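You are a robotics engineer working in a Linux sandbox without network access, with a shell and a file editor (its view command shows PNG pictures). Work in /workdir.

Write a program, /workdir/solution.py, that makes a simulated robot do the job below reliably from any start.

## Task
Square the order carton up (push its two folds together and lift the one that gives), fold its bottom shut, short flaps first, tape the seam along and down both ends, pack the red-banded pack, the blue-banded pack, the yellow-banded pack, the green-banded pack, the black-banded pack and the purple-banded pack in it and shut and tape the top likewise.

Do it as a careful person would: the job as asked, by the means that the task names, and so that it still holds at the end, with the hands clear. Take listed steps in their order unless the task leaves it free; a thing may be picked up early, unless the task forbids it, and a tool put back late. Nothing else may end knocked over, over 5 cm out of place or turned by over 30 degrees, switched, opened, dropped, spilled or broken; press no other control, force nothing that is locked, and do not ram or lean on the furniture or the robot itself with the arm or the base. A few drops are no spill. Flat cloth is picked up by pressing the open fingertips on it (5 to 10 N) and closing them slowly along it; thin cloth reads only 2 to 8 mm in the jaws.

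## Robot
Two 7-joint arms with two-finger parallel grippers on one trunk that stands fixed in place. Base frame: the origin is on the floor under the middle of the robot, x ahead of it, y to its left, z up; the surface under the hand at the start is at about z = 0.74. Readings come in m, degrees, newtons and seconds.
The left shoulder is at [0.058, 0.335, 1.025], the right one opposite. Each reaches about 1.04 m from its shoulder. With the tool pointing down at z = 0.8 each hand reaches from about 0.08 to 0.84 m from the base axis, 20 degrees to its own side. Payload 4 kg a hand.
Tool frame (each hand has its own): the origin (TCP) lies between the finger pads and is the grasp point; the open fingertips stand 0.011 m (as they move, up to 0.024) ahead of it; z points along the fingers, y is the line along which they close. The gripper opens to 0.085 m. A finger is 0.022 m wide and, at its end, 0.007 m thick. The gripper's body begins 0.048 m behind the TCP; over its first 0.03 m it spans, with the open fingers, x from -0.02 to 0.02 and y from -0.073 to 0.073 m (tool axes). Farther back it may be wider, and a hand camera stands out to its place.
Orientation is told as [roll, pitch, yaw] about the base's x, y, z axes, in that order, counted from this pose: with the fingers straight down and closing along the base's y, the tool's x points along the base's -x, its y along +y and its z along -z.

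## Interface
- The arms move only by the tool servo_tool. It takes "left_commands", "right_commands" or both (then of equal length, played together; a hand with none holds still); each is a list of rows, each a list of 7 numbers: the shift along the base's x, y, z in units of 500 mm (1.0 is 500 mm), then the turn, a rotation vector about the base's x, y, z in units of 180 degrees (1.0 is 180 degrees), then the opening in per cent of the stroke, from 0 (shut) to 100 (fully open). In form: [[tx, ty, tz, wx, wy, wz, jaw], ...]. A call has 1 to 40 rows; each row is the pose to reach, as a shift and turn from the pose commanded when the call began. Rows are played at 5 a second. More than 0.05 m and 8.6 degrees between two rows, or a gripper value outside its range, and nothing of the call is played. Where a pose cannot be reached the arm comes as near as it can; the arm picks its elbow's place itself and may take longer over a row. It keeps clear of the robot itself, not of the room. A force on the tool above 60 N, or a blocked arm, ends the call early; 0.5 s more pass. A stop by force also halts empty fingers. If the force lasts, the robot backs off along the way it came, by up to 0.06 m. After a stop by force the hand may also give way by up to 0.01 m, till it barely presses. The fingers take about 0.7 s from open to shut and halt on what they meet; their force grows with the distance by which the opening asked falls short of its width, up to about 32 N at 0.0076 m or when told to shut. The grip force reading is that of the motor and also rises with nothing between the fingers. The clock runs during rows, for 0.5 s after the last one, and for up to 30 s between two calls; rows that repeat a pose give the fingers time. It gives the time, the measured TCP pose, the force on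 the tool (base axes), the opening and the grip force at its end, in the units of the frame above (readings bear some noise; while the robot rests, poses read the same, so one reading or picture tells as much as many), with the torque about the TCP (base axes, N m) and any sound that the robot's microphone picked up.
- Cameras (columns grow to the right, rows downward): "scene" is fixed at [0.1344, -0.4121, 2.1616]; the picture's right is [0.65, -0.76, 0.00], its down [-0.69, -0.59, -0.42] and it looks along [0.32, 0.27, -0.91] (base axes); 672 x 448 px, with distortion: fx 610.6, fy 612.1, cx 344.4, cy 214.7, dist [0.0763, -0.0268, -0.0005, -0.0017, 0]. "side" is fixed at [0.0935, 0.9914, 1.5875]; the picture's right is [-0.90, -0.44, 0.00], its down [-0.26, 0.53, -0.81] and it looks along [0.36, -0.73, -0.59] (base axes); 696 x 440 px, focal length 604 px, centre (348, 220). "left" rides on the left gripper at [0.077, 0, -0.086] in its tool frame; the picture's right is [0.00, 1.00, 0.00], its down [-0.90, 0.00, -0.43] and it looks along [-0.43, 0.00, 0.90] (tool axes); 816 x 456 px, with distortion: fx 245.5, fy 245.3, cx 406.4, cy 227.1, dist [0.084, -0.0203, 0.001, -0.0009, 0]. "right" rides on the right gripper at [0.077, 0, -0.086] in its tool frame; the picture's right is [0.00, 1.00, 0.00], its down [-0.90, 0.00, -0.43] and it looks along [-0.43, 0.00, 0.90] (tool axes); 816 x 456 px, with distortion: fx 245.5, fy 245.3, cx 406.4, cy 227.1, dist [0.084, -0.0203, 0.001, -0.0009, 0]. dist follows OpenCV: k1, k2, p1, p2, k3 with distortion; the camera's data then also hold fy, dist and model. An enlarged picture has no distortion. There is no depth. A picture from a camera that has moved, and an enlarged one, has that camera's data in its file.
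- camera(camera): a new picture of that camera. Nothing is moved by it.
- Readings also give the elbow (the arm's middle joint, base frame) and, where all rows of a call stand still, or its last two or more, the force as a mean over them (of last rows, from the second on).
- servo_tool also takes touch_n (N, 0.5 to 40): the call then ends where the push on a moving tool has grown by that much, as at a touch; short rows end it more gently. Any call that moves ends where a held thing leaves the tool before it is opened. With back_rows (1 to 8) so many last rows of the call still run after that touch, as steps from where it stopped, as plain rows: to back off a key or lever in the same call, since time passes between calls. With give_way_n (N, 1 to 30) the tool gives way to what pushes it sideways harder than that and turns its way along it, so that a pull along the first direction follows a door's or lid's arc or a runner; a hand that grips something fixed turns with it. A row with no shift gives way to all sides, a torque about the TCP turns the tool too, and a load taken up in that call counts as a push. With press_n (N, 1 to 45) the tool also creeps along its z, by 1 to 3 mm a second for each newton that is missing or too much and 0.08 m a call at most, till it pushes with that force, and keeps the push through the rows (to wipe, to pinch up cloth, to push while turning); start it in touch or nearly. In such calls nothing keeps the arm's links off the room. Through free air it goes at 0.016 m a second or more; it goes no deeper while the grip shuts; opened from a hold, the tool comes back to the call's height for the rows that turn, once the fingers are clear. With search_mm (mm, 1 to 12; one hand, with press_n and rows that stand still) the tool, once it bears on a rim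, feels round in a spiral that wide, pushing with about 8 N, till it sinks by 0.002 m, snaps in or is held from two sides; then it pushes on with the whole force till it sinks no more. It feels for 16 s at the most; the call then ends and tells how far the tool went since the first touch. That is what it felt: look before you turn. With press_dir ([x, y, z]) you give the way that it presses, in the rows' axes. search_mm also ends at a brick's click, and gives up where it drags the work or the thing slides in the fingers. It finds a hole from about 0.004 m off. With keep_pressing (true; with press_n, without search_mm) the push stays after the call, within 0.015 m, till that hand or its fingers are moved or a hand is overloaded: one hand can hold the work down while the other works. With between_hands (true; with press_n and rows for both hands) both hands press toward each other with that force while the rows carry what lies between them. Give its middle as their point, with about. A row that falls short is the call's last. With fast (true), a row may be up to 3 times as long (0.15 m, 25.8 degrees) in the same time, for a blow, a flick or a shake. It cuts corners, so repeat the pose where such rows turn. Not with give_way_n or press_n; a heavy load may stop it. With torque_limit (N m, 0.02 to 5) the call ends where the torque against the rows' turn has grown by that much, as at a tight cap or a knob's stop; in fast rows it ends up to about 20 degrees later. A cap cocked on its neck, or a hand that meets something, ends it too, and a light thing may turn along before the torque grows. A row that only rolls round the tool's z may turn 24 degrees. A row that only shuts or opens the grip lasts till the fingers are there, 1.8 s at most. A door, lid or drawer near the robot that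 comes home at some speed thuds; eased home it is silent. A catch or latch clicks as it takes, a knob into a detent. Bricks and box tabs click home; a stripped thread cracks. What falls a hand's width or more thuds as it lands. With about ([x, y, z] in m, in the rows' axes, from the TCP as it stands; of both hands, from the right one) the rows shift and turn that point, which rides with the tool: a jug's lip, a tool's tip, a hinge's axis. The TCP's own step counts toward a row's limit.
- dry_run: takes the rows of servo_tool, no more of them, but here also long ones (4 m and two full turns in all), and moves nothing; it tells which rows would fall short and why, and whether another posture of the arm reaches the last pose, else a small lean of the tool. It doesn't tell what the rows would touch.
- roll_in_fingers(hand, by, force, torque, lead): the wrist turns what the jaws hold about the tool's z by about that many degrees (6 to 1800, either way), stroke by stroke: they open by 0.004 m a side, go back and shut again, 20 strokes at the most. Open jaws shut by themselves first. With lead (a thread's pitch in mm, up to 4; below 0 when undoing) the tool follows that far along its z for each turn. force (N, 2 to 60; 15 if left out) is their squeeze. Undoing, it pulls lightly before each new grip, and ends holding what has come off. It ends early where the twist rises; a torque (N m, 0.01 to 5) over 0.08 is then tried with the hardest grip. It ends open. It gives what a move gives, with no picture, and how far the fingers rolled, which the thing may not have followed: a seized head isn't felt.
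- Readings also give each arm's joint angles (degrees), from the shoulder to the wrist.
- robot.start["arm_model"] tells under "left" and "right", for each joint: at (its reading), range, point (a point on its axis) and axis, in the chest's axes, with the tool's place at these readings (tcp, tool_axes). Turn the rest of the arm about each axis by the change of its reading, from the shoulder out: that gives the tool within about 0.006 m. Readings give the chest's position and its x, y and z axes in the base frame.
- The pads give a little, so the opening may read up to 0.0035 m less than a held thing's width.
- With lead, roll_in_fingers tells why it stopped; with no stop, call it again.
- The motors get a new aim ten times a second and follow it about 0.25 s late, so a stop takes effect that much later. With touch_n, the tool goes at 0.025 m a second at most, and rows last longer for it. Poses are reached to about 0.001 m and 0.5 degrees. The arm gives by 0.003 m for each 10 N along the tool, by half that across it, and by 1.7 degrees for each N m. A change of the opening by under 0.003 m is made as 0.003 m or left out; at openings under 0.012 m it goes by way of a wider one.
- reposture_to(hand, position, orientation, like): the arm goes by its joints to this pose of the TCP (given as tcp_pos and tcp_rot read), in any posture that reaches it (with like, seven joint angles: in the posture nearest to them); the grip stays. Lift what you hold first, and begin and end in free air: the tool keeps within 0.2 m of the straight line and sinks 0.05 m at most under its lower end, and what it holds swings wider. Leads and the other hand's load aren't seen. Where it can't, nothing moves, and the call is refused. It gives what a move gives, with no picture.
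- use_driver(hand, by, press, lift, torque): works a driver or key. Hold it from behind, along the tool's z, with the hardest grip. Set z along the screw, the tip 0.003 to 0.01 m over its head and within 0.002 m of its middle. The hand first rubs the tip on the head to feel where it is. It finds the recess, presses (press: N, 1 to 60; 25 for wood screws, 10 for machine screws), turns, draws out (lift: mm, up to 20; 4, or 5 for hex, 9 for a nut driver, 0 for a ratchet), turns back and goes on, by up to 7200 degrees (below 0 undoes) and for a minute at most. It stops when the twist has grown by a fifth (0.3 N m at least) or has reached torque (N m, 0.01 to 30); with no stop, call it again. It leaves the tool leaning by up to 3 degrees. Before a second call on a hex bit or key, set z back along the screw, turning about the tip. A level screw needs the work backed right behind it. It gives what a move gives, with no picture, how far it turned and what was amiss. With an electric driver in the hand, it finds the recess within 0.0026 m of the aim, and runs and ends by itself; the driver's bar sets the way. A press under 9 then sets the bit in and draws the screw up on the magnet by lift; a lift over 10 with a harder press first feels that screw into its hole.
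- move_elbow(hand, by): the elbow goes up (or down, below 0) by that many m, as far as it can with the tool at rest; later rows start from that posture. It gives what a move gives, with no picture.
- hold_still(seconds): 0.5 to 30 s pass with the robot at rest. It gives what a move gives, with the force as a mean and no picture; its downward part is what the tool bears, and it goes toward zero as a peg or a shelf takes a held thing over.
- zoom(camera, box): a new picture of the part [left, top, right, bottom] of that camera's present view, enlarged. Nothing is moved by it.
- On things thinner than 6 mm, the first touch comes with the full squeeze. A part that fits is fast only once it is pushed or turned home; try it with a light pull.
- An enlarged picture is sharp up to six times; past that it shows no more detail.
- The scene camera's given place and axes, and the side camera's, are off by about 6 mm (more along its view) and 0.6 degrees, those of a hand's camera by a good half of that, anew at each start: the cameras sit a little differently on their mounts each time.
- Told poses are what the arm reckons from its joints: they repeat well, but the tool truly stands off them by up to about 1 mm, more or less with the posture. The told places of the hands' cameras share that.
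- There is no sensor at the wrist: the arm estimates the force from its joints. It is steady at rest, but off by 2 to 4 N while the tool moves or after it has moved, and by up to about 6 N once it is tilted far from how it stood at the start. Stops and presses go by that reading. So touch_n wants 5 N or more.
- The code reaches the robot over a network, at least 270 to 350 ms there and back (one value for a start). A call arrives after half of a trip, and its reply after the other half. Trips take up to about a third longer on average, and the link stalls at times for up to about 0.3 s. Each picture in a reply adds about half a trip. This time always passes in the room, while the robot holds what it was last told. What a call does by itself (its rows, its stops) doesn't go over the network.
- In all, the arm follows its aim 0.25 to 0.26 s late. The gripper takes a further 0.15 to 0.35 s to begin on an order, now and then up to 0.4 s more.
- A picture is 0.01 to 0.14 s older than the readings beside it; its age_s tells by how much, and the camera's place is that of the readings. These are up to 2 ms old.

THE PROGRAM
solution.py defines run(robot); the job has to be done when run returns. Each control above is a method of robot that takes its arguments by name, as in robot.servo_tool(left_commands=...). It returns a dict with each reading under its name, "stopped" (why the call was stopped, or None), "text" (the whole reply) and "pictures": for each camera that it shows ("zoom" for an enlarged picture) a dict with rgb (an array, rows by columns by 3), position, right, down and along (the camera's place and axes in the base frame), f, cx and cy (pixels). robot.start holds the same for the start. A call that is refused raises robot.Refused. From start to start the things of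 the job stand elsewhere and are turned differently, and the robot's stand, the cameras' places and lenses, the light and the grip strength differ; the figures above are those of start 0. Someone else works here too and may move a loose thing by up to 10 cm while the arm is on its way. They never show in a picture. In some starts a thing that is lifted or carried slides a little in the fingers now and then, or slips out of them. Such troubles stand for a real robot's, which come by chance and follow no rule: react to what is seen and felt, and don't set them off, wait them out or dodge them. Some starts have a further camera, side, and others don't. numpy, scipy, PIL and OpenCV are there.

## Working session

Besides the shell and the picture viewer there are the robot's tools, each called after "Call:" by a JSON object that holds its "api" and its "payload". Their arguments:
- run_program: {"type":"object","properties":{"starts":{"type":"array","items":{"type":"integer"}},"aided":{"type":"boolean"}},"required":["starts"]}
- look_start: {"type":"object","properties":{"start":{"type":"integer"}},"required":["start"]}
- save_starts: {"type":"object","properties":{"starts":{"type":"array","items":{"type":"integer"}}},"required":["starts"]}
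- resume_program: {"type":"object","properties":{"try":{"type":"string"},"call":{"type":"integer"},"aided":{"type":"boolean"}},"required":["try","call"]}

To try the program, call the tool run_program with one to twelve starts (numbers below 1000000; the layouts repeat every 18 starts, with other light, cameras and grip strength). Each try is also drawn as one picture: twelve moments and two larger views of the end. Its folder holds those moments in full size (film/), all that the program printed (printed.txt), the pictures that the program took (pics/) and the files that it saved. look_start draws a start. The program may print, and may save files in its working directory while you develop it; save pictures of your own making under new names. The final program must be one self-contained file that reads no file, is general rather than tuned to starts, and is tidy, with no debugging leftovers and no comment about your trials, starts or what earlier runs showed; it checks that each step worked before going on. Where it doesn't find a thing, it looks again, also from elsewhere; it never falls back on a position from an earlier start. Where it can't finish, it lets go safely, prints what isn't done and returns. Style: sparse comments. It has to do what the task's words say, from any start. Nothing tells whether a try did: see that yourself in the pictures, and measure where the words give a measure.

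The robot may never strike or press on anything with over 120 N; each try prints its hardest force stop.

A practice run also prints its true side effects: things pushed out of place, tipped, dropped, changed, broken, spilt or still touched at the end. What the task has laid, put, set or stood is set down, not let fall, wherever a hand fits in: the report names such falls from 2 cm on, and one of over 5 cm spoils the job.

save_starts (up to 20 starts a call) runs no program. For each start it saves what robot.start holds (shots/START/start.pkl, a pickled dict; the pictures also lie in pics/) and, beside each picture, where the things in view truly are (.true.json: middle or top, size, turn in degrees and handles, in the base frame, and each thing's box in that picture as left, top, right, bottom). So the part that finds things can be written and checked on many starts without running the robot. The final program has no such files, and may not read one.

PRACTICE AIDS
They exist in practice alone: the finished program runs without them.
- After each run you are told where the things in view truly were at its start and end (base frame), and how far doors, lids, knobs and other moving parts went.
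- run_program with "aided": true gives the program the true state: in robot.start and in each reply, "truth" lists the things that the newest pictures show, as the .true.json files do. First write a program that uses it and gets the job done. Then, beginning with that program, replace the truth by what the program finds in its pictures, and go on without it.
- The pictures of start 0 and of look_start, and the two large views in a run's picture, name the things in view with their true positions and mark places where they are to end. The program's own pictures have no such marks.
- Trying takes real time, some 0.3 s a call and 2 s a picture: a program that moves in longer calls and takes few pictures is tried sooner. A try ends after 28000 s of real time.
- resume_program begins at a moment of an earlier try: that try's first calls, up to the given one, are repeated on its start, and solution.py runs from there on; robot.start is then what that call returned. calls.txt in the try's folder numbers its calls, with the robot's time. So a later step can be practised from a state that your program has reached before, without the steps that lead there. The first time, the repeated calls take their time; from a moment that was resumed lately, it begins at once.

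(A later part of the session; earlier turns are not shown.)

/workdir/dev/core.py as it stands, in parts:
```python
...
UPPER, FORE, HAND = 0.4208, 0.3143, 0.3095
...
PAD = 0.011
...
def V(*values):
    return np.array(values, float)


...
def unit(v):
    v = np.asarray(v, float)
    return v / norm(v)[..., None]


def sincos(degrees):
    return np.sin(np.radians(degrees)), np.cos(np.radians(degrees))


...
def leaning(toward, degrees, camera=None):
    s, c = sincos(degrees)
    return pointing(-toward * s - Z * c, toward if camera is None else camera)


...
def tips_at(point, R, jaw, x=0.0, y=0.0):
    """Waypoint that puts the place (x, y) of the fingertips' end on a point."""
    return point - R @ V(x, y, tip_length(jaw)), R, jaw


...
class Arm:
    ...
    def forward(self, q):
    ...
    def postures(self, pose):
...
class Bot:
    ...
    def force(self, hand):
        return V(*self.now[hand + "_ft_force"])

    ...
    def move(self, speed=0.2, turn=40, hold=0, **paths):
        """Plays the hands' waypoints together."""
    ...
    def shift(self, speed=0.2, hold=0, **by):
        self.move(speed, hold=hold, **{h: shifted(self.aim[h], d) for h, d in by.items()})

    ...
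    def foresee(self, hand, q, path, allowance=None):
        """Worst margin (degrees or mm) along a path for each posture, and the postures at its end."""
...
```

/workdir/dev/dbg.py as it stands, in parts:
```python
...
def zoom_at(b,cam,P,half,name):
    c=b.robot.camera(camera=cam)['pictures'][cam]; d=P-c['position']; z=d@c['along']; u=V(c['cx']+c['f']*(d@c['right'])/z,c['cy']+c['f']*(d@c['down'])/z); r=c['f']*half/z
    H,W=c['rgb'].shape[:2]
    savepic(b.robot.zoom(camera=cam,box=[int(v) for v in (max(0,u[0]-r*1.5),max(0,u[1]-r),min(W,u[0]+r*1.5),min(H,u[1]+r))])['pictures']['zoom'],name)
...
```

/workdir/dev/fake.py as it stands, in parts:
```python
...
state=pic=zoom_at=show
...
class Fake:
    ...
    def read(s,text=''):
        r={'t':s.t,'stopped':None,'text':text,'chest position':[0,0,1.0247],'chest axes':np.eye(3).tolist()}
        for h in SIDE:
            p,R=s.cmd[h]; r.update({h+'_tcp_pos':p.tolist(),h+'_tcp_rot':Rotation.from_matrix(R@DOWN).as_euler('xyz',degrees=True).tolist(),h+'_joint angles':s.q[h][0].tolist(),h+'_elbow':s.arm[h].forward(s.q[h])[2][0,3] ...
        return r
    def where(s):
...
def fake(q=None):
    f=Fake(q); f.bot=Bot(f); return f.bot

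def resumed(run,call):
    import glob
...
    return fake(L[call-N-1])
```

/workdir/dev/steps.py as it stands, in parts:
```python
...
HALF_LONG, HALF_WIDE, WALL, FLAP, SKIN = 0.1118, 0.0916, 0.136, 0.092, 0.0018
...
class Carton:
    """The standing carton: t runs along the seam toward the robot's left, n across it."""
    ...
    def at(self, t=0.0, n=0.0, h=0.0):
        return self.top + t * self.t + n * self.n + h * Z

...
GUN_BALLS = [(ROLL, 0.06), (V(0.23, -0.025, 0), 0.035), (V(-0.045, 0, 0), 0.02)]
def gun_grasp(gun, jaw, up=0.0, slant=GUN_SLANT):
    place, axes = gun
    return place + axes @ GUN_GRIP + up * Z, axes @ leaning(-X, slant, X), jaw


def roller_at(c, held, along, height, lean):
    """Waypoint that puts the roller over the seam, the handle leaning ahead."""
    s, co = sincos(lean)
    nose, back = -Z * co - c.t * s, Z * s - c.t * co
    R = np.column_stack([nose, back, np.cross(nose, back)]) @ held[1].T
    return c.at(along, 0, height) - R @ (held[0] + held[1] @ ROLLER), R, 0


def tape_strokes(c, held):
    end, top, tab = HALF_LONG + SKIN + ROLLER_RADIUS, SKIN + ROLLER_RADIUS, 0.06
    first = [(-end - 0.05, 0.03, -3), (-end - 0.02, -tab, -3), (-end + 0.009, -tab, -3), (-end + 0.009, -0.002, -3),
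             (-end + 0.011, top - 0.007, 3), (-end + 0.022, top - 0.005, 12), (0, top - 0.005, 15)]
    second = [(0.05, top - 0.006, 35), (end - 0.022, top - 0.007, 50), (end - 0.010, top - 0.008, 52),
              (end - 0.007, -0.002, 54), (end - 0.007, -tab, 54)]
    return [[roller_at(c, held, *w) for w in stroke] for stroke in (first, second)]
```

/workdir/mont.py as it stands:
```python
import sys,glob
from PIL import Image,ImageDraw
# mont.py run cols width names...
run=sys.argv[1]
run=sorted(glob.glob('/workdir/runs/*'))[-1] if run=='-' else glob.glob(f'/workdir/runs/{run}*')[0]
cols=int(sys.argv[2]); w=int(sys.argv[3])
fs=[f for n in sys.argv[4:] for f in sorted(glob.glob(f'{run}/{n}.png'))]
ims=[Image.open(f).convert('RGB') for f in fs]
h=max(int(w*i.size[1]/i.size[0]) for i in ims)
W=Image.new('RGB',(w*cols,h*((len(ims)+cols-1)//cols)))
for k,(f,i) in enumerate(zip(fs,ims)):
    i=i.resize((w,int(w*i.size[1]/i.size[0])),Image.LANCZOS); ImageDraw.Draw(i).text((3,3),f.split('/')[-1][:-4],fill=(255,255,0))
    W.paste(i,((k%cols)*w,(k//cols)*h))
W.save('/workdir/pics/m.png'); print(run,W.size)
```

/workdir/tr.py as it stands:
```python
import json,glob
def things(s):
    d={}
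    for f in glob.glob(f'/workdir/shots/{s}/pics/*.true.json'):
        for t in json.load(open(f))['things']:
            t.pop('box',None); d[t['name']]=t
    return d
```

```bash
cd /workdir && cat dev/steps.py dev/dbg.py dev/fake.py dev/e1.py mk2
```

```text
# Carton: half spans to the walls' mid-planes, wall height, flap length, half the board.
HALF_LONG, HALF_WIDE, WALL, FLAP, SKIN = 0.1118, 0.0916, 0.136, 0.092, 0.0018
SHORT_DROP = 0.004


class Carton:
    """The standing carton: t runs along the seam toward the robot's left, n across it."""

    def __init__(self, xy, yaw, top, reach=FLAP):
        self.top = V(xy[0], xy[1], top)
        self.yaw = yaw
        self.t = rot(Z, yaw) @ Y
        self.n = np.cross(self.t, Z)
        self.reach = reach

    def at(self, t=0.0, n=0.0, h=0.0):
        return self.top + t * self.t + n * self.n + h * Z

    def flap(self, out, angle, radius, off=SKIN):
        """A point outside the flap whose wall faces out, folded in by that angle."""
        short = abs(out @ self.t) > 0.5
        s, c = sincos(angle)
        hinge = self.top + (out * HALF_LONG - SHORT_DROP * Z if short else out * HALF_WIDE)
        return hinge + radius * (Z * c - out * s) + off * (out * c + Z * s)

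    def distance(self, points):
        d = points - self.top
        beyond = np.stack([abs(d @ self.t) - HALF_LONG, abs(d @ self.n) - HALF_WIDE, d[..., 2] - self.reach], -1)
        return norm(np.maximum(beyond, 0)) + np.minimum(beyond.max(-1), 0)


def slide_by_flap(bot, c, goal):
    """Pinches the left short flap and slides the open carton to the goal."""
    def pinch(k, jaw, up=0.0):
        return k.flap(k.t, 0, FLAP - 0.012 + up, 0), leaning(-k.n, 15, k.n), jaw

    way = [Carton(c.top + f * (goal.top - c.top), c.yaw + f * (goal.yaw - c.yaw), c.top[2]) for f in np.linspace(0, 1, 7)]
    bot.reach("left", [pinch(c, 60, 0.06)] + [pinch(k, 0) for k in way] + [pinch(goal, 60, 0.06)])
    bot.move(0.1, left=pinch(c, 60))
    bot.grip("left", 0)
    show(bot, 'pinch')
    bot.move(0.08, 25, left=[pinch(k, 0) for k in way])
    bot.grip("left", 60)
    bot.move(0.1, left=pinch(goal, 60, 0.06))


def fold_flaps(bot, c):
    t, n = c.t, c.n

    def push(out, angle, off=SKIN):
        edge = -PAD * np.clip((55 - angle) / 10, -1, 1)
        radius = np.interp(angle, (0, 45, 65), (0.082, 0.066, 0.046))
        return tips_at(c.flap(out, angle, radius, off), leaning(out, 35), 80, edge)

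    def hook(out, toward, lean, angle, off=SKIN, radius=0.07, along=0.0):
        R = leaning(toward, lean, out)
        low = -0.007 * np.sign(R[2, 1])
        return tips_at(c.flap(out, angle, radius, off) - along * toward, R, 0, -PAD, low * min(1, angle / 45))

    angles = (0, 15, 30, 45, 60, 75, 90, 103)
    left = [shifted(push(t, 0, 0.03), 0.06 * Z), push(t, 0, 0.02)] + [push(t, a) for a in angles]
    right = [hook(-t, -n, 30, 0, 0.02, r, 0.035) for r in (0.13, 0.07)] + [hook(-t, -n, 30, a, along=0.035) for a in angles]

    def straddle(h):
        return tips_at(c.at(0, 0.033, h - SHORT_DROP + SKIN), leaning(t, 3 + 180 * h, n), 90)

    near = [push(-n, 0, 0.04)] + [push(-n, a) for a in (0, 15, 30, 45, 60, 78, 99)]
    far = [hook(n, t, 35, 0, 0.02, r) for r in (0.125, 0.075)] + [hook(n, t, 35, a, radius=0.075) for a in (0, 15, 30, 45, 60, 75, 92)]
    bot.reach("left", left + [straddle(0.09), straddle(0), straddle(0.13)] + far)
    bot.reach("right", right)
    bot.move(0.08, left=left, right=right)
    show(bot, 'short'); state(bot)
    bot.move(0.12, left=left[-2:3:-1], right=right[-2:3:-1] + [shifted(right[4], 0.08 * Z), shifted(right[4], 0.08 * Z - 0.2 * n)])
    state(bot)
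    bot.move(0.1, left=[shifted(left[4], 0.03 * Z), straddle(0.08), straddle(-0.009)])
    show(bot, 'straddle'); state(bot)
    bot.reach("right", near)
    bot.move(0.08, right=near)
    show(bot, 'near'); state(bot)
    bot.move(left=[straddle(0.13)] + far[:2])
    bot.move(0.08, left=far[2:])
    show(bot, 'far'); state(bot)
    bot.move(0.1, left=far[-2:3:-1] + [shifted(far[4], 0.05 * Z)], right=near[-2:2:-1] + [shifted(near[3], 0.05 * Z - 0.1 * n)])
    state(bot)


# Tape gun, in its own axes from the handle's middle: x toward the nose, z up as it lies.
ROLL, ROLLER, ROLLER_RADIUS = V(0.132, 0.026, 0), V(0.2355, -0.0325, 0), 0.012
GUN_GRIP, GUN_SLANT, GUN_HEIGHT = V(0.045, 0, 0.002), 46, 0.029
GUN_BALLS = [(ROLL, 0.06), (V(0.23, -0.025, 0), 0.035), (V(-0.045, 0, 0), 0.02)]


def gun_grasp(gun, jaw, up=0.0, slant=GUN_SLANT):
    place, axes = gun
    return place + axes @ GUN_GRIP + up * Z, axes @ leaning(-X, slant, X), jaw


def roller_at(c, held, along, height, lean):
    """Waypoint that puts the roller over the seam, the handle leaning ahead."""
    s, co = sincos(lean)
    nose, back = -Z * co - c.t * s, Z * s - c.t * co
    R = np.column_stack([nose, back, np.cross(nose, back)]) @ held[1].T
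    return c.at(along, 0, height) - R @ (held[0] + held[1] @ ROLLER), R, 0


def tape_strokes(c, held):
    end, top, tab = HALF_LONG + SKIN + ROLLER_RADIUS, SKIN + ROLLER_RADIUS, 0.06
    first = [(-end - 0.05, 0.03, -3), (-end - 0.02, -tab, -3), (-end + 0.009, -tab, -3), (-end + 0.009, -0.002, -3),
             (-end + 0.011, top - 0.007, 3), (-end + 0.022, top - 0.005, 12), (0, top - 0.005, 15)]
    second = [(0.05, top - 0.006, 35), (end - 0.022, top - 0.007, 50), (end - 0.010, top - 0.008, 52),
              (end - 0.007, -0.002, 54), (end - 0.007, -tab, 54)]
    return [[roller_at(c, held, *w) for w in stroke] for stroke in (first, second)]


# ---- dev only
import json, sys
from PIL import Image
np.set_printoptions(precision=4, suppress=True, linewidth=200)
AM={'left': {'at': [-17.77, 29.33, -52.24, 82.73, 23.1, 79.15, 144.84], 'range': [[-175.0, 175.0], [-126.0, 126.0], [-175.0, 175.0], [2.0, 145.0], [-175.0, 175.0], [-117.0, 117.0], [-175.0, 175.0]], 'point': [[0.06, 0.33, -0.1284], [0.0584, 0.3351, 0.0], [0.1545, 0.3726, 0.1834], [0.2497, 0.399, 0.3693], [0.414, 0.276, 0.3327], [0.4989, 0.2158, 0.3129], [0.4988, 0.2153, 0.1454]], 'axis': [[0.0, 0.0, -1.0], [-0.3052, 0.9523, 0.0], [0.4664, 0.1495, 0.8718], [0.4694, 0.7935, -0.3872], [0.8027, -0.5662, -0.1873], [0.5761, 0.8174, -0.002], [-0.0003, -0.0022, -1.0]], 'slides': [False, False, False, False, False, False, False], 'tcp': [0.4987, 0.215, 0.0034], 'tool_axes': [[-1.0, 0.0004, 0.0003], [0.0004, 1.0, -0.0022], [-0.0003, -0.0022, -1.0]]}, 'right': {'at': [-28.53, 33.15, -68.18, 84.94, 30.73, 82.55, 139.75], 'range': [[-175.0, 175.0], [-126.0, 126.0], [-175.0, 175.0], [2.0, 145.0], [-175.0, 175.0], [-117.0, 117.0], [-175.0, 175.0]], 'point': [[0.06, -0.33, -0.1284], [0.0574, -0.3347, 0.0], [0.1555, -0.3953, 0.1761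], [0.2533, -0.4458, 0.3555], [0.4078, -0.3077, 0.3319], [0.4878, -0.2396, 0.3183], [0.4877, -0.2392, 0.1508]], 'axis': [[0.0, 0.0, 1.0], [0.4777, 0.8785, 0.0], [-0.4805, 0.2612, -0.8372], [-0.5053, 0.6978, 0.5077], [-0.7564, -0.6413, 0.1286], [-0.6466, 0.7628, 0.0012], [-0.0001, -0.0017, 1.0]], 'slides': [False, False, False, False, False, False, False], 'tcp': [0.4877, -0.239, 0.0088], 'tool_axes': [[-1.0, -0.0007, -0.0001], [-0.0007, 1.0, 0.0017], [0.0001, 0.0017, -1.0]]}}
class Wrap:
    def __init__(s, robot):
        s.r=robot; s.truth={}; s.Refused=robot.Refused; s.n=0; s.log=[]; s.qq=None
        st=dict(robot.start); s.take(st)
        if 'left_tcp_pos' not in st: st.update(s.hold_still(seconds=0.5))
        s.resumed=st['t']>0.1
        if 'arm_model' not in st or s.resumed: st['arm_model']=AM
        s.start=st
    def take(s,r):
        for t in r.get('truth',[]) or []: s.truth[t['name']]=t
        return r
    def __getattr__(s,k):
        def f(**a):
            try: r=s.take(getattr(s.r,k)(**a)); s.n+=1
            except s.Refused as e: print('  refused',k,str(e)[:150]); raise
            if 'left_tcp_pos' in r:
                ex=[l[:130] for l in r['text'].split('\n') if not l.startswith(('t:','left_','right_','chest','truth','stops so','hardest','heard: rip')) and 'joints allow' not in l and l.strip()]
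                if ex and k!='hold_still': print('  #%d %s'%(s.n,k[:5]),ex)
                if k=='move_elbow': print('  elbow',a['hand'],round(a['by'],3),np.round(r[a['hand']+'_joint angles']).astype(int))
                if k=='reposture_to': print('  swing',a['hand'],np.round(r[a['hand']+'_joint angles']).astype(int),'off',int(abs(V(*a['like'])-r[a['hand']+'_joint angles']).max()))
                s.qq={h:r[h+'_joint angles'] for h in SIDE}
            s.log.append(s.qq); json.dump(s.log,open('joints.json','w'))
            return r
        return f
    def where(s):
        import traceback; f=traceback.extract_stack()[-3]; return '%s:%d'%(f.name,f.lineno)
def setup(robot):
    w=Wrap(robot); b=Bot(w)
    if w.resumed:
        b.wall=-0.516
        b.aim={h:(*b.pose(h),min(100,b.width(h)/0.00085) if b.now[h+'_gripper_force']<8 else 0) for h in SIDE}
    return b
def show(b,tag,hands=SIDE):
    print(tag,'#%d'%b.robot.n,*[f"| {h[0]} {np.round(b.pose(h)[0]*1000).astype(int)} F{b.force(h)} w{b.width(h)*1000:.0f}" for h in hands])
def savepic(p,name):
    Image.fromarray(p['rgb']).save(name+'.png')
    json.dump({a:(b.tolist() if hasattr(b,'tolist') else b) for a,b in p.items() if a!='rgb'},open(name+'.json','w'))
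def pic(b,cam,name): savepic(b.robot.camera(camera=cam)['pictures'][cam],name)
def zoom_at(b,cam,P,half,name):
    c=b.robot.camera(camera=cam)['pictures'][cam]; d=P-c['position']; z=d@c['along']; u=V(c['cx']+c['f']*(d@c['right'])/z,c['cy']+c['f']*(d@c['down'])/z); r=c['f']*half/z
    H,W=c['rgb'].shape[:2]
    savepic(b.robot.zoom(camera=cam,box=[int(v) for v in (max(0,u[0]-r*1.5),max(0,u[1]-r),min(W,u[0]+r*1.5),min(H,u[1]+r))])['pictures']['zoom'],name)
def state(b,tag=''):
    b.robot.camera(camera='scene'); T=b.robot.truth; c=T.get('order carton',{})
    print('  C',tag,'#%d'%b.robot.n,T.get('order carton inside',{}).get('top'),c.get('yaw'),c.get('tilt'),' '.join(''.join(w[0] for w in k.split()[2:])+'=%.0f'%v['now'] for k,v in sorted(T.items()) if 'now' in v and 'carton' in k and abs(v['now'])>0.6 and not k.endswith(('back wall','right wall'))))
def why(b,hand,path):
    A=b.arm[hand]; q=A.postures(path[0]); out=[]
    for k in range(1,len(path)+1): m=b.foresee(hand,q,path[:k])[0]; out.append('%d'%m.max())
    return ' '.join(out)
_reach=Bot.reach
def reach(b,hand,path,*a,**k):
    try: return _reach(b,hand,path,*a,**k)
    except Trouble as e:
        if str(e).endswith('no clear way'): raise Trouble('%s at %s: %s'%(e,b.robot.where(),why(b,hand,path if isinstance(path,list) else [path]))) from None
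        raise
Bot.reach=reach
def run(robot):
    try: exp(setup(robot))
    except Trouble as e:
        import traceback; print('TROUBLE',e,[(f.name,f.lineno) for f in traceback.extract_tb(e.__traceback__)][1:4])
# offline kinematic robot
for f in ('core','see','steps','dbg'): exec(compile(open(f'/workdir/dev/{f}.py').read(),f'/workdir/dev/{f}.py','exec'))
def show(*a,**k): pass
state=pic=zoom_at=show
import traceback
class Fake:
    class Refused(Exception): pass
    def __init__(s,q=None,verbose=False):
        s.arm={h:Arm(AM[h],V(0,0,1.0247),np.eye(3)) for h in SIDE}; s.q={h:np.array([(q or {}).get(h,AM[h]['at'])],float) for h in SIDE}
        s.cmd={h:tuple(x[0] for x in s.arm[h].forward(s.q[h])[:2]) for h in SIDE}; s.jaw={h:100 for h in SIDE}; s.t=0; s.swings=[]; s.verbose=verbose
        s.worst={}; s.start=s.read(); s.start['arm_model']=AM; s.bot=None; s.n=0; s.start['right_elbow']=[0.25,-0.446,1.38]
    def read(s,text=''):
        r={'t':s.t,'stopped':None,'text':text,'chest position':[0,0,1.0247],'chest axes':np.eye(3).tolist()}
        for h in SIDE:
            p,R=s.cmd[h]; r.update({h+'_tcp_pos':p.tolist(),h+'_tcp_rot':Rotation.from_matrix(R@DOWN).as_euler('xyz',degrees=True).tolist(),h+'_joint angles':s.q[h][0].tolist(),h+'_elbow':s.arm[h].forward(s.q[h])[2][0,3].tolist(),h+'_ft_force':[0,0,0],h+'_torque':[0,0,0],h+'_gripper_width':max(0.022,s.jaw[h]*0.00085),h+'_gripper_force':20})
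        return r
    def where(s):
        f=[x for x in traceback.extract_stack() if 'steps.py' in x.filename or x.name=='exp']; return '%s:%d'%(f[-1].name,f[-1].lineno) if f else '?'
    def note(s,k,v):
        if v<s.worst.get(k,(1e9,))[0]: s.worst[k]=(round(float(v)),s.where())
    def check(s):
        B={h:s.arm[h].balls(s.q[h],s.bot.load[h] if s.bot else []) for h in SIDE}
        D=norm(B['left'][0][0][:,None]-B['right'][0][0])-B['left'][1][:,None]-B['right'][1]
        s.note('arms',1000*min(D[:9].min(),D[:,:9].min())); s.note('hands',1000*D.min()); s.note('y',1000*(B['right'][0][0][:,1]-B['right'][1]).min())
        for h in SIDE:
            s.note('lim',s.arm[h].slack(s.q[h])[0]); s.note('mast',1000*(norm(B[h][0][0][:,:2]-MAST)-0.04-B[h][1]).min())
    def servo_tool(s,**a):
        s.n+=1; c0=dict(s.cmd); H=[h for h in SIDE if h+'_commands' in a]
        for i in range(len(a[H[0]+'_commands'])):
            for h in H:
                r=V(*a[h+'_commands'][i]); pose=(c0[h][0]+0.5*r[:3],Rotation.from_rotvec(np.pi*r[3:6]).as_matrix()@c0[h][1])
                assert norm(pose[0]-s.cmd[h][0])<0.0501 and np.degrees(norm(rotvec(pose[1]@s.cmd[h][1].T)))<8.6
                s.q[h],e=s.arm[h].solve(s.q[h],pose,rounds=4); s.cmd[h]=pose; s.jaw[h]=r[6]
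                if e[0]>0.003 or s.arm[h].slack(s.q[h])[0]<0: raise Trouble('FAKE %s limit at %s q=%s miss %.3f p=%s'%(h,s.where(),s.q[h][0].round(),e[0],pose[0]))
            s.t+=0.2; s.check()
        s.t+=0.9
        return s.read()
    def reposture_to(s,hand,position,orientation,like):
        s.n+=1; q0=s.q[hand]; s.cmd[hand]=(V(*position),Rotation.from_euler('xyz',orientation,degrees=True).as_matrix()@DOWN)
        for f in np.linspace(0,1,10): s.q[hand]=q0+f*(np.array([like])-q0); s.check()
        s.swings.append(hand[0]+':'+s.where()); s.t+=7
        return s.read()
    def move_elbow(s,hand,by):
        s.n+=1; A=s.arm[hand]; z0=A.forward(s.q[hand])[2][0,3,2]; s.swings.append(hand[0]+'e:'+s.where()); s.t+=3
        for _ in range(200):
            S,E,W=A.forward(s.q[hand])[2][0,1::2]; c=[S+rot(W-S,a)@(E-S) for a in (1,-1)]; e=max(c,key=lambda e:e[2]*by)
            if abs(E[2]-z0)>=abs(by) or (e[2]-E[2])*by<=0: break
            s.q[hand]=A.solve(s.q[hand],s.cmd[hand],e)[0]
        s.check(); return s.read()
    def hold_still(s,seconds): return s.read()
def fake(q=None):
    f=Fake(q); f.bot=Bot(f); return f.bot

def resumed(run,call):
    import glob
    L=json.load(open(glob.glob(f'/workdir/runs/{run}*')[0]+'/joints.json')); N=len(open(glob.glob(f'/workdir/runs/{run}*')[0]+'/calls.txt').read().strip().split('\n'))
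    return fake(L[call-N-1])
def exp(b):
    c=Carton((0.593,0.004),51,0.967,0.07); b.things=[c]; t,n=c.t,c.n
    gun=(V(0.5,-0.392,0.769),np.eye(3))
    b.reach('right',[gun_grasp(gun,60,0.12),gun_grasp(gun,60),gun_grasp(gun,0,0.27)]); b.move(0.1,right=gun_grasp(gun,60)); b.grip('right',0)
    p,R=b.pose('right'); held=(R.T@(gun[0]-p),R.T@gun[1]); b.load['right']=[(*(held[0]+held[1]@m),r) for m,r in GUN_BALLS]
    b.move(0.12,right=gun_grasp(gun,0,0.27))
    def h1(h): return tips_at(c.at(0.08,0,SKIN+h),leaning(t,30),100,-PAD)
    def h2(h): return tips_at(c.at(0,0.055,SKIN+h),leaning(n,25),80,-PAD)
    over=[h1(0.03),tips_at(c.at(0.09,0.09,0.04),leaning(unit(t+n),30),90),h2(0.03)]
    b.reach('left',[h1(0.09),h1(0)]+over+[h2(0)]); b.move(0.08,left=h1(-0.002))
    A,B=tape_strokes(c,held)
    b.reach('right',A+B); b.move(0.1,right=A[1]); b.move(0.02,hold=2,right=A[2]); show(b,'stick'); b.move(0.05,25,right=A[3:]); show(b,'mid'); state(b)
    b.move(0.12,left=over); state(b); b.move(0.05,left=h2(-0.001)); show(b,'h2')
    b.move(0.05,25,right=B[:2]); show(b,'edge'); b.move(0.04,25,right=B[2:]); show(b,'down'); state(b)
    zoom_at(b,'side',c.at(0.11,0,-0.02),0.09,'s0')
    for lam in (48,44,40,36,32):
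        b.move(0.04,15,hold=2,right=roller_at(c,held,0.1186,-0.06,lam)); print(lam,b.heard,b.force('right'),b.width('right'))
    zoom_at(b,'side',c.at(0.11,0,-0.02),0.09,'s1')
    b.move(0.04,right=roller_at(c,held,0.16,-0.06,32)); print(b.heard,b.force('right'))
    zoom_at(b,'side',c.at(0.11,0,-0.02),0.09,'s2')
#!/bin/bash
cd /workdir; cat dev/core.py dev/see.py dev/steps.py dev/dbg.py - > solution.py; python3 -m py_compile solution.py
```

View /workdir/start0/pics/000_scene.png

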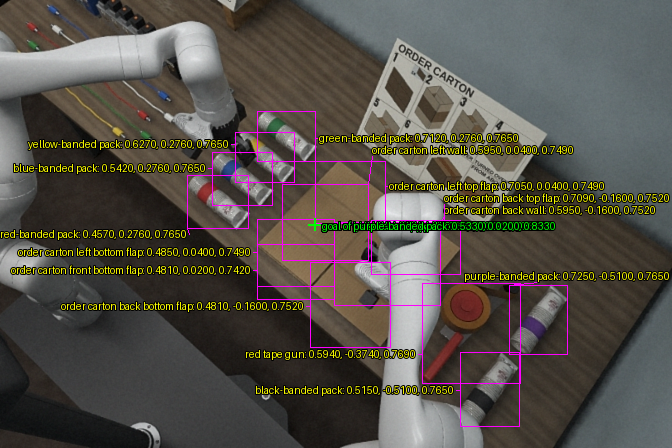

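View /workdir/start0/pics/000_side.png

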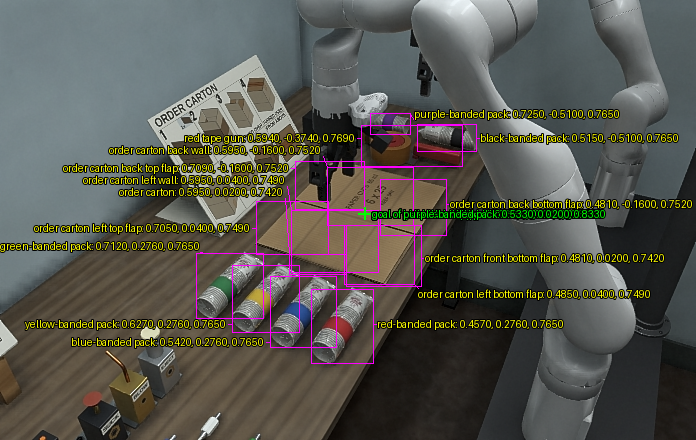

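```bash
cd /workdir && nproc && free -g && ls runs/025_start0 runs/025_start0/pics | head -50; cat runs/025_start0/printed.txt | head -60; python3 - <<'E'
from tr import things
for t in things(0).values() if isinstance(things(0),dict) else things(0): print(t)
E
```

```text
2
               total        used        free      shared  buff/cache   available
Mem:               3           0           3           0           0           3
Swap:              0           0           0
runs/025_start0:
calls.txt
film
film.png
pics
printed.txt
s1.json
s1.png
s2.json
s2.png
s4.json
s4.png
solution.py

runs/025_start0/pics:
163_scene.json
163_scene.png
168_right.json
168_right.png
173_right.json
173_right.png
177_scene.json
177_scene.png
178_scene.json
178_scene.png
179_zoom.json
179_zoom.png
  q r [ 25  -2  13  93  12  46 163] sw 1
near | l [572  42 982] F[ 2.6  1.4 18. ] w87 | r [ 570 -236 1102] F[-1.  -0.3 -4.3] w22
  C  [0.48, -0.052, 0.899] -90.0 90 bbf=90.3 bw=90.6 fbf=90.3 lbf=90.0 lw=89.4 rbf=90.0 rw=89.4
  G [0.572, -0.25, 1.051] 92.0 90 [0.572, -0.241, 1.146] tq [0.17, -0.23, 0.3]
-0.126 [-2.9, 0.3, -4.4] -0.19 0.0221
-0.122 [-1.3, -2.0, -4.1] -0.43 0.0221
  text: ['heard: rip']
-0.118 [-0.8, -4.8, -3.8] -0.55 0.0221
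-0.112 [-0.6, -6.4, -2.9] -1.0 0.0221
-0.04 [-1.0, -4.8, -4.9] -0.75 0.0221
  text: ['heard: rip']
-0.02 [-2.1, -4.2, -6.1] -0.66 0.0221
  text: ['heard: rip']
0 [-2.0, -4.0, -2.8] -0.82 0.0221
  G [0.572, -0.234, 1.107] 95.0 90 [0.572, -0.222, 1.201] tq [-0.82, -0.17, -0.01]
  text: ['heard: rip']
corner [-0.1, -0.8, 3.7] 0.21 0.0221
  text: ['heard: rip']
-0.09 [-0.9, -0.3, 3.3] -0.17 0.0221
  text: ['heard: rip']
-0.06 [-1.5, -1.8, 4.2] 0.05 0.0221
  C  [0.48, -0.052, 0.899] -90.0 90 bbf=90.3 bw=90.6 fbf=90.3 lbf=90.0 lw=89.4 rbf=90.0 rw=89.4
  G [0.571, -0.124, 1.13] -90.0 90 [0.571, -0.083, 1.216] tq [0.05, -0.15, 0.41]
  q r [ 45  15   1  83  43  63 128] sw 1
{'name': 'order carton', 'centre': [0.595, 0.02, 0.742], 'size': [0.22, 0.136, 0.004], 'yaw': -90.0, 'tilt': 0, 'foot_top_z': [0.74, 0.743]}
{'name': 'red-banded pack', 'centre': [0.457, 0.276, 0.765], 'size': [0.051, 0.051, 0.169], 'yaw': 0.0, 'tilt': 90, 'foot_top_z': [0.733, 0.796]}
{'name': 'order carton inside', 'top': [0.533, 0.02, 0.833], 'size': [0.208, 0.168], 'yaw': -90.0}
{'name': 'blue-banded pack', 'centre': [0.542, 0.276, 0.765], 'size': [0.051, 0.051, 0.169], 'yaw': 0.0, 'tilt': 90, 'foot_top_z': [0.733, 0.796]}
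{'name': 'yellow-banded pack', 'centre': [0.627, 0.276, 0.765], 'size': [0.051, 0.051, 0.169], 'yaw': 0.0, 'tilt': 90, 'foot_top_z': [0.733, 0.796]}
{'name': 'green-banded pack', 'centre': [0.712, 0.276, 0.765], 'size': [0.051, 0.051, 0.169], 'yaw': 0.0, 'tilt': 90, 'foot_top_z': [0.733, 0.796]}
{'name': 'black-banded pack', 'centre': [0.515, -0.51, 0.765], 'size': [0.051, 0.051, 0.169], 'yaw': 90.0, 'tilt': 90, 'foot_top_z': [0.733, 0.796]}
{'name': 'purple-banded pack', 'centre': [0.725, -0.51, 0.765], 'size': [0.051, 0.051, 0.169], 'yaw': 90.0, 'tilt': 90, 'foot_top_z': [0.733, 0.796]}
{'name': 'order carton back bottom flap', 'centre': [0.481, -0.16, 0.752], 'handles': [[0.444, -0.195, 0.752]], 'moves': 'turns', 'axis': [0.0, -1.0, 0.0], 'pivot': [0.527, -0.16, 0.752], 'now': 0.0, 'shut_open': [90.0, 0.0]}
{'name': 'order carton back wall', 'centre': [0.595, -0.16, 0.752], 'moves': 'turns', 'axis': [-1.0, 0.0, 0.0], 'pivot': [0.595, -0.27, 0.75], 'now': 178.0, 'shut_open': [90.0, 0.0]}
{'name': 'red tape gun', 'centre': [0.594, -0.374, 0.769], 'size': [0.307, 0.125, 0.058], 'yaw': 0.0, 'tilt': 0, 'foot_top_z': [0.74, 0.798], 'handles': [[0.5, -0.392, 0.769]]}
{'name': 'order carton left bottom flap', 'centre': [0.485, 0.04, 0.749], 'handles': [[0.448, 0.011, 0.75]], 'moves': 'turns', 'axis': [0.0, -1.0, 0.03], 'pivot': [0.531, 0.04, 0.749], 'now': 0.0, 'shut_open': [90.0, 0.0]}
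{'name': 'order carton left wall', 'centre': [0.595, 0.04, 0.749], 'moves': 'turns', 'axis': [-1.0, 0.0, 0.0], 'pivot': [0.595, -0.05, 0.75], 'now': 2.0, 'shut_open': [90.0, 0.0]}
{'name': 'order carton front bottom flap', 'centre': [0.481, 0.02, 0.742], 'handles': [[0.444, 0.056, 0.742]], 'moves': 'turns', 'axis': [0.0, 1.0, 0.0], 'pivot': [0.527, 0.02, 0.742], 'now': 0.0, 'shut_open': [90.0, 0.0]}
{'name': 'order carton back top flap', 'centre': [0.709, -0.16, 0.752], 'handles': [[0.746, -0.16, 0.752]], 'moves': 'turns', 'axis': [0.0, 1.0, 0.0], 'pivot': [0.663, -0.16, 0.752], 'now': 0.0, 'shut_open': [90.0, 0.0]}
{'name': 'order carton left top flap', 'centre': [0.705, 0.04, 0.749], 'handles': [[0.742, 0.04, 0.749]], 'moves': 'turns', 'axis': [0.0, 1.0, -0.03], 'pivot': [0.659, 0.04, 0.749], 'now': 0.0, 'shut_open': [90.0, 0.0]}
```

```bash
cd /workdir && cat > dev/t3.py <<'E'
exec(open('dev/fake.py').read())
b=resumed('029',108); A=b.arm['right']
def swing(q):
    S,E,W=A.forward(q)[2][:,1::2].transpose(1,0,2); u=unit(W-S); up=unit(Z-u*u[:,2:]); e=E-S
    return np.degrees(np.arctan2((e*np.cross(up,u)).sum(1),(e*up).sum(1))),E
gun=(V(0.5,-0.392,0.769),np.eye(3))
p,R,_=gun_grasp(gun,0); held=(R.T@(gun[0]-p),R.T@gun[1]); b.load['right']=[(*(held[0]+held[1]@m),r) for m,r in GUN_BALLS]
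def tab(name,path):
    q=A.postures(path[0]); m,e=b.foresee('right',q,path); s,E=swing(q); print(name,path[0][0], 'wrist',path[0][0]-HAND*path[0][1][:,2])
    for i in np.where(m>-5)[0]: print('  ',int(s[i]),int(m[i]),q[i].round().astype(int),E[i].round(2),e[i].round().astype(int))
tab('pick',[gun_grasp(gun,60,0.12),gun_grasp(gun,60),gun_grasp(gun,0,0.27)])
for yaw in (0,20,35,51):
    c=Carton((0.593,0.004),yaw,0.967,0.07); a,bb=tape_strokes(c,held)
    tab('tape %d'%yaw,a+bb)
E
python3 dev/t3.py
```

```text
pick [ 0.545 -0.392  0.891] wrist [ 0.3224 -0.392   1.106 ]
   9 0 [   5   26   24  139 -145   35  154] [ 0.25 -0.32  1.4 ] [ -9   2   5 125 -52  13  61]
   19 11 [  19   29   43  139 -134   41  142] [ 0.26 -0.27  1.39] [ 18   2  33 125 -56  14  65]
   29 10 [  28   35   58  139 -127   49  132] [ 0.28 -0.22  1.37] [ 41   2  57 126 -59  15  68]
   39 10 [  34   41   69  140 -122   57  125] [ 0.3  -0.18  1.34] [ 66   6  88 126 -69  22  78]
   49 9 [  37   48   78  140 -119   65  118] [ 0.32 -0.14  1.3 ] [ 63  25 103 126 -82  46  87]
   59 9 [  39   56   86  140 -117   74  113] [ 0.34 -0.12  1.26] [ 58  38 110 126 -86  63  89]
   69 9 [  40   63   93  140 -116   82  108] [ 0.36 -0.1   1.21] [ 53  47 115 126 -89  76  89]
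   79 9 [  39   70  100  140 -115   91  104] [ 0.38 -0.09  1.16] [ 48  55 120 126 -91  88  88]
   20 5 [-166  -30 -138  137 -130   42  140] [ 0.26 -0.26  1.39] [-166   -4 -146  124  -62   18   74]
   30 11 [-156  -36 -123  137 -124   50  131] [ 0.28 -0.22  1.36] [-145   -6 -123  123  -67   21   77]
   40 16 [-150  -42 -112  137 -120   58  124] [ 0.3  -0.18  1.33] [-127  -13  -98  123  -75   30   84]
   50 18 [-147  -49 -103  137 -118   66  118] [ 0.32 -0.14  1.3 ] [-124  -28  -83  123  -84   49   88]
   60 16 [-145  -56  -95  137 -116   74  113] [ 0.34 -0.12  1.25] [-128  -39  -74  123  -88   65   89]
   70 13 [-144  -63  -88  137 -116   83  108] [ 0.36 -0.1   1.21] [-132  -48  -68  123  -91   78   88]
   79 12 [-144  -71  -82  137 -116   92  103] [ 0.38 -0.09  1.16] [-136  -56  -62  123  -93   89   88]
   -10 -4 [-29  27 -20 137   3 -28  11] [ 0.22 -0.43  1.4 ] [-76  10 -70 123  14   8  -2]
   9 0 [  5  26  24 139  35 -35 -26] [ 0.25 -0.32  1.4 ] [  -9    2    5  125  128  -13 -119]
   19 11 [ 19  29  43 139  46 -41 -39] [ 0.26 -0.27  1.39] [  18    2   33  125  124  -14 -116]
   29 10 [ 28  35  58 139  53 -48 -48] [ 0.28 -0.22  1.37] [  41    2   57  126  122  -15 -113]
   39 10 [ 34  41  69 139  58 -57 -55] [ 0.3  -0.18  1.34] [  66    7   88  126  112  -22 -103]
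   49 10 [ 37  48  79 140  61 -65 -62] [ 0.32 -0.15  1.3 ] [ 63  25 103 126  98 -46 -93]
   59 9 [ 39  55  86 140  63 -74 -67] [ 0.34 -0.12  1.26] [ 58  38 110 126  94 -63 -91]
   69 9 [ 40  63  93 140  65 -82 -72] [ 0.36 -0.1   1.21] [ 53  47 115 126  91 -76 -92]
   79 9 [ 39  70 100 140  65 -91 -77] [ 0.38 -0.09  1.16] [ 48  55 120 126  89 -88 -92]
   20 5 [-166  -30 -138  137   50  -42  -40] [ 0.26 -0.26  1.39] [-166   -4 -146  124  118  -18 -107]
   30 11 [-156  -36 -123  137   56  -50  -49] [ 0.28 -0.22  1.36] [-144   -6 -123  123  113  -21 -103]
   40 16 [-150  -42 -112  137   60  -58  -56] [ 0.3  -0.18  1.33] [-127  -13  -98  123  105  -30  -97]
   50 18 [-147  -49 -103  136   62  -66  -62] [ 0.32 -0.14  1.3 ] [-124  -28  -83  123   97  -49  -92]
   60 16 [-145  -56  -95  136   64  -74  -67] [ 0.34 -0.12  1.25] [-128  -39  -74  123   92  -65  -92]
   70 13 [-144  -63  -88  136   64  -83  -72] [ 0.36 -0.1   1.21] [-132  -48  -68  123   89  -78  -92]
   79 12 [-144  -71  -82  136   64  -92  -77] [ 0.38 -0.09  1.16] [-136  -56  -62  123   87  -89  -92]
tape 0 [ 0.591  -0.214   1.1855] wrist [ 0.376  -0.2257  1.4079]
tape 20 [ 0.6657 -0.2016  1.1855] wrist [ 0.4676 -0.286   1.4079]
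   -40 0 [-39  30 -76  80  39  49 161] [ 0.21 -0.47  1.39] [ 68  67 -31  31  92 100 144]
   -30 2 [-36  24 -65  80  26  45 170] [ 0.19 -0.44  1.41] [ 69  66 -25  31  87  99 144]
   -19 -4 [-28  19 -49  80  12  43 180] [ 0.18 -0.4   1.42] [ 71  65 -17  31  80  96 144]
   -40 0 [ -39   30  -76   80 -141  -49  -19] [ 0.21 -0.47  1.39] [  68   67  -31   31  -88 -100  -36]
   -29 2 [ -36   24  -65   80 -154  -45  -10] [ 0.19 -0.44  1.41] [ 69  66 -25  31 -93 -99 -36]
   -19 2 [ -28   19  -49   80 -168  -43    0] [ 0.18 -0.4   1.42] [  71   65  -17   31 -100  -96  -36]
   49 -3 [ 58  33  92  83 111 -70  52] [ 0.19 -0.14  1.38] [ 90  82 113  33 138 -87  -4]
   59 -3 [ 58  38  99  83 104 -77  54] [ 0.21 -0.11  1.35] [ 89  84 121  33 129 -89  -2]
   69 -3 [ 56  44 106  83  97 -85  56] [ 0.24 -0.09  1.32] [ 88  85 129  33 122 -91  -1]
   79 -3 [ 54  49 113  83  91 -92  56] [ 0.26 -0.08  1.3 ] [ 86  87 137  33 114 -94   0]
   50 -3 [-127  -34  -92   80  110  -71   53] [ 0.2  -0.13  1.37] [-93 -81 -68  30 137 -87  -5]
   59 -3 [-127  -39  -84   80  103  -78   55] [ 0.21 -0.11  1.35] [-94 -83 -59  30 129 -89  -3]
   69 -3 [-128  -44  -77   80   96  -85   56] [ 0.24 -0.09  1.32] [-95 -85 -51  30 121 -91  -1]
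   79 -3 [-130  -49  -70   80   90  -92   56] [ 0.26 -0.08  1.3 ] [-96 -86 -43  31 112 -93   0]
tape 35 [ 0.7164 -0.1757  1.1855] wrist [ 0.547  -0.3086  1.4079]
   -39 9 [ -27   35  -62   64 -160  -53   11] [ 0.27 -0.45  1.37] [ 66  48 -26  72 -95 -87 -53]
   -29 1 [ -23   31  -49   65 -173  -52   19] [ 0.25 -0.42  1.39] [  70   46  -18   73 -100  -82  -53]
tape 51 [ 0.7612 -0.1348  1.1855] wrist [ 0.6349 -0.3092  1.4079]
   -59 0 [ -16   50  -70   39 -153  -71   27] [ 0.36 -0.43  1.3 ] [ 57  36 -37 102 -86 -79 -64]
   -49 10 [ -15   47  -59   39 -163  -70   31] [ 0.35 -0.41  1.31] [ 62  34 -30 102 -89 -75 -64]
   -39 -1 [ -12   45  -48   39 -174  -69   35] [ 0.35 -0.4   1.33] [ 67  32 -23 102 -91 -71 -64]
```

```bash
cd /workdir && tail -45 runs/025_start0/solution.py; tail -5 runs/025_start0/calls.txt | cut -c1-200; python3 mont.py 025 2 700 s1 s2 s4
```

```text
Bot.goo=goo
def sc(a): return np.sin(np.radians(a)),np.cos(np.radians(a))
def gunT(s):
    g=s.truth['red tape gun']; print('  G',g['centre'],g['yaw'],g['tilt'],g['handles'][0],'tq',s.last['right_torque'])
Bot.gun=gunT
def swing(h,q):
    p,R,P,A=fk(h,q); c=[np.linalg.norm(elbow_at(h,p,R,a)-P[3]) for a in range(-180,180)]
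    return int(np.argmin(c))-180
def joints(s,h='right'): q=s.last[h+'_joint angles']; print('  q',h[0],np.round(q).astype(int),'sw',swing(h,q))
Bot.q=joints
def posture(h,p,R,sw):
    q=np.array(AM[h]['at']); p0,R0,_,_=fk(h,q)
    for pp,RR in swing_path(h,q,p0,R0,p,R): q,e=ik(h,pp,RR,q,sw)
    q[6]=(q[6]+180)%360-180
    return q
def repost(s,h,pose,sw=45,j6=1):
    p,R=pose[:2]; q=posture(h,p,R,sw)
    if q[5]*j6<0: q[4:]=V(q[4]+180,-q[5],q[6]+180)
    q=(q+180)%360-180
    r=s.take(s.r.reposture_to(hand=h,position=list(map(float,p)),orientation=list(map(float,Rot.from_matrix(R@DOWN).as_euler('xyz',degrees=True))),like=list(map(float,q))))
    s.cmd[h]=s.pose(h)
    if r['stopped']: print('  !',r['stopped'][:100])
Bot.repost=repost

def gunpose(O,t,u,h,lam,sl=45,g=V(0.045,0,0.002)):
    s,c=sc(sl); Rg=hand(V(s,0,-c),X); s,c=sc(lam); gx=-Z*c-t*s; gy=-t*c+Z*s; Q=np.column_stack([gx,gy,np.cross(gx,gy)])
    return O+t*u+Z*h+Q@(g-V(0.2355,-0.0325,0)),Q@Rg,0
def run(robot):
    b=Bot(robot)
    O=V(0.5715,-0.052,0.969)
    gp=lambda *a: gunpose(O,Y,*a,sl=47)
    r=b.go(right=[(V(0.58,-0.3,1.2),),gp(-0.18,0.05,0)]); b.q()
    if r['stopped']: return
    b.go(right=[gp(-0.16,-0.055,-5),gp(-0.135,-0.055,-5)],hold=2); b.show('near'); b.look(); b.gun()
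    def sh(t): print(t,b.last['right_ft_force'],b.last['right_torque'][0],b.last['right_gripper_width'])
    for u in (-0.126,-0.122,-0.118,-0.112):
        b.go(right=gp(u,-0.055,-5),v=0.02,hold=2); sh(u)
    b.pic('right','s1')
    for h in (-0.04,-0.02,0):
        b.go(right=gp(-0.114,h,-5),v=0.04,hold=2); sh(h)
    b.pic('right','s2'); b.gun()
    b.go(right=[gp(-0.114,0.006,5),gp(-0.105,0.007,15)],v=0.04,w=20,hold=2); sh('corner')
    for u in (-0.09,-0.06):
        b.go(right=gp(u,0.007,15),v=0.04,hold=2); sh(u)
    b.look(); b.gun(); b.zoom_at('scene',O-0.08*Y,0.12,'s4'); b.q()
135 215.3 s servo_tool
136 217.3 s servo_tool
137 217.7 s camera
138 218.2 s camera
139 218.8 s zoom
/workdir/runs/025_start0 (1400, 932)
```

View /workdir/pics/m.png

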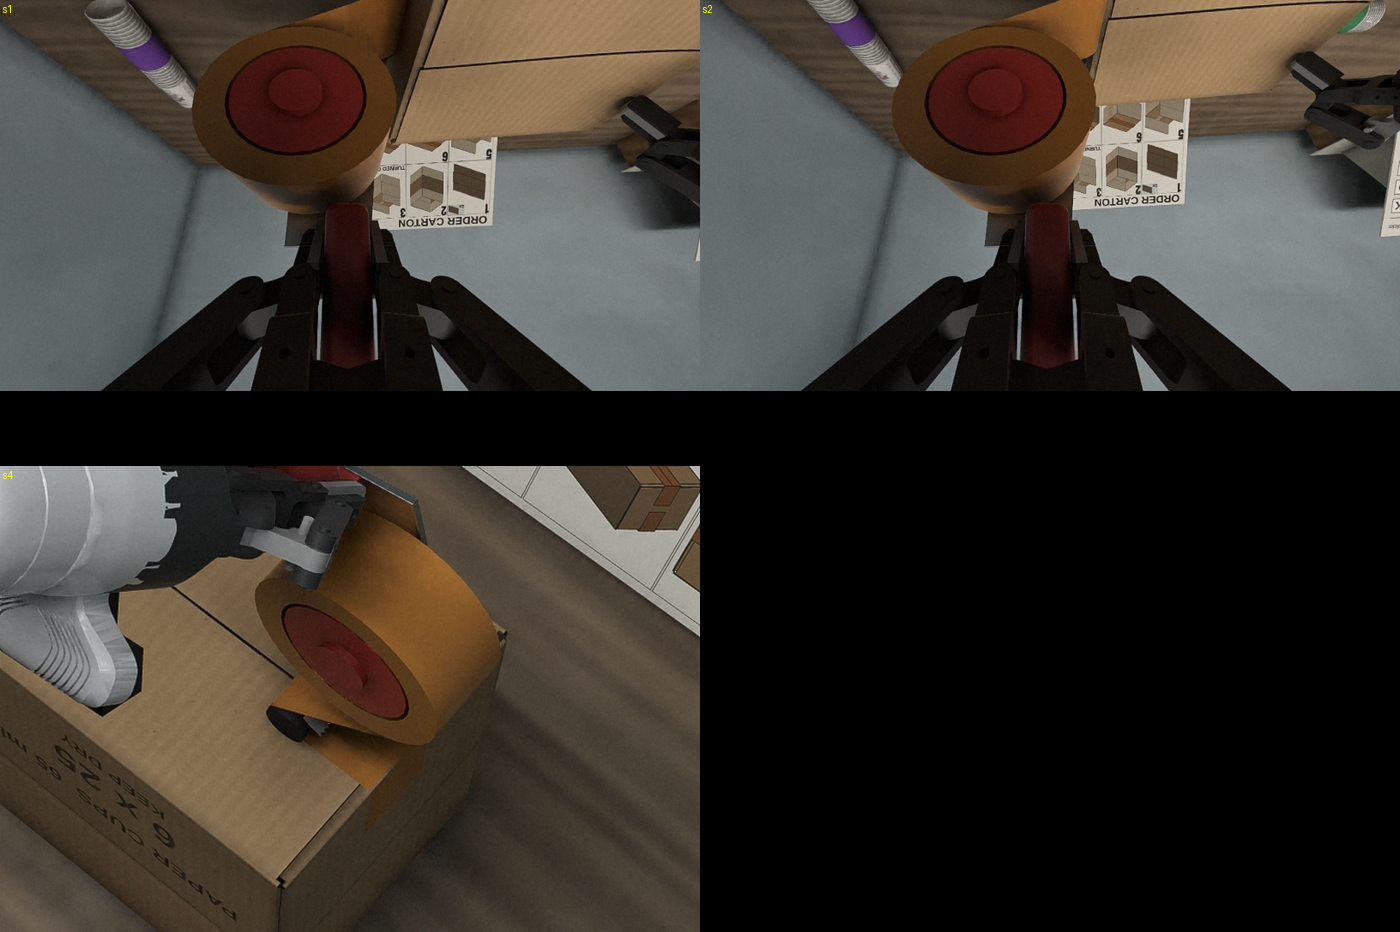

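```bash
cd /workdir && cat > dev/e2.py <<'E'
def exp(b):
    c=Carton((0.5715,-0.052),0,0.967,0.07); t,n=c.t,c.n
    gun=(V(0.5,-0.392,0.769),np.eye(3))
    p,R,_=gun_grasp(gun,0,slant=47); held=(R.T@(gun[0]-p),R.T@gun[1])
    g=lambda *a: roller_at(c,held,*a)
    def sh(tag): print(tag,b.heard,b.force('right'),b.force('left'))
    b.move(0.05,right=g(0.0,0.009,12)); sh('mid')
    def h2(h): return tips_at(c.at(0.07,0.062,SKIN+h),leaning(unit(t+n),30,t),0,-PAD)
    b.shift(0.05,hold=5,left=0.04*Z); state(b,'free'); sh('free')
    b.move(0.1,left=[h2(0.03),h2(0.0)]); sh('hold')
    b.move(0.05,right=g(0.105,0.009,12)); sh('edge'); state(b)
    b.move(0.04,right=g(0.135,0.005,12)); sh('off')
    zoom_at(b,'side',c.at(0.12,0,-0.01),0.07,'s0')
    for i,a in enumerate((20,35,45,55,62,70,78)):
        s,co=sincos(a); L=min(0.09,0.03+0.025*i)
        b.move(0.04,hold=2,right=g(0.1136+L*co+0.012*s,0.002-L*s+0.012*co,12)); sh(a)
        if i in (2,4,6): zoom_at(b,'side',c.at(0.13,0,-0.03),0.08,'s%d'%i); state(b)
    b.move(0.04,hold=2,right=g(0.19,-0.05,5)); sh('away'); zoom_at(b,'side',c.at(0.13,0,-0.03),0.08,'s7'); state(b)
E
cat > dev/off <<'E'
#!/bin/bash
# offline run: dev/off exp.py RUN CALL
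cd /workdir; python3 - <<F
exec(open('dev/fake.py').read()); exec(open('$1').read())
b=$2
_p=print; print=lambda *a,**k: None
try: exp(b)
except Trouble as e: _p('TROUBLE',e)
_p(b.robot.worst,b.robot.swings,round(b.robot.t))
F
E
chmod +x dev/off; ./mk2 < dev/e2.py
```

```text
(no output)
```

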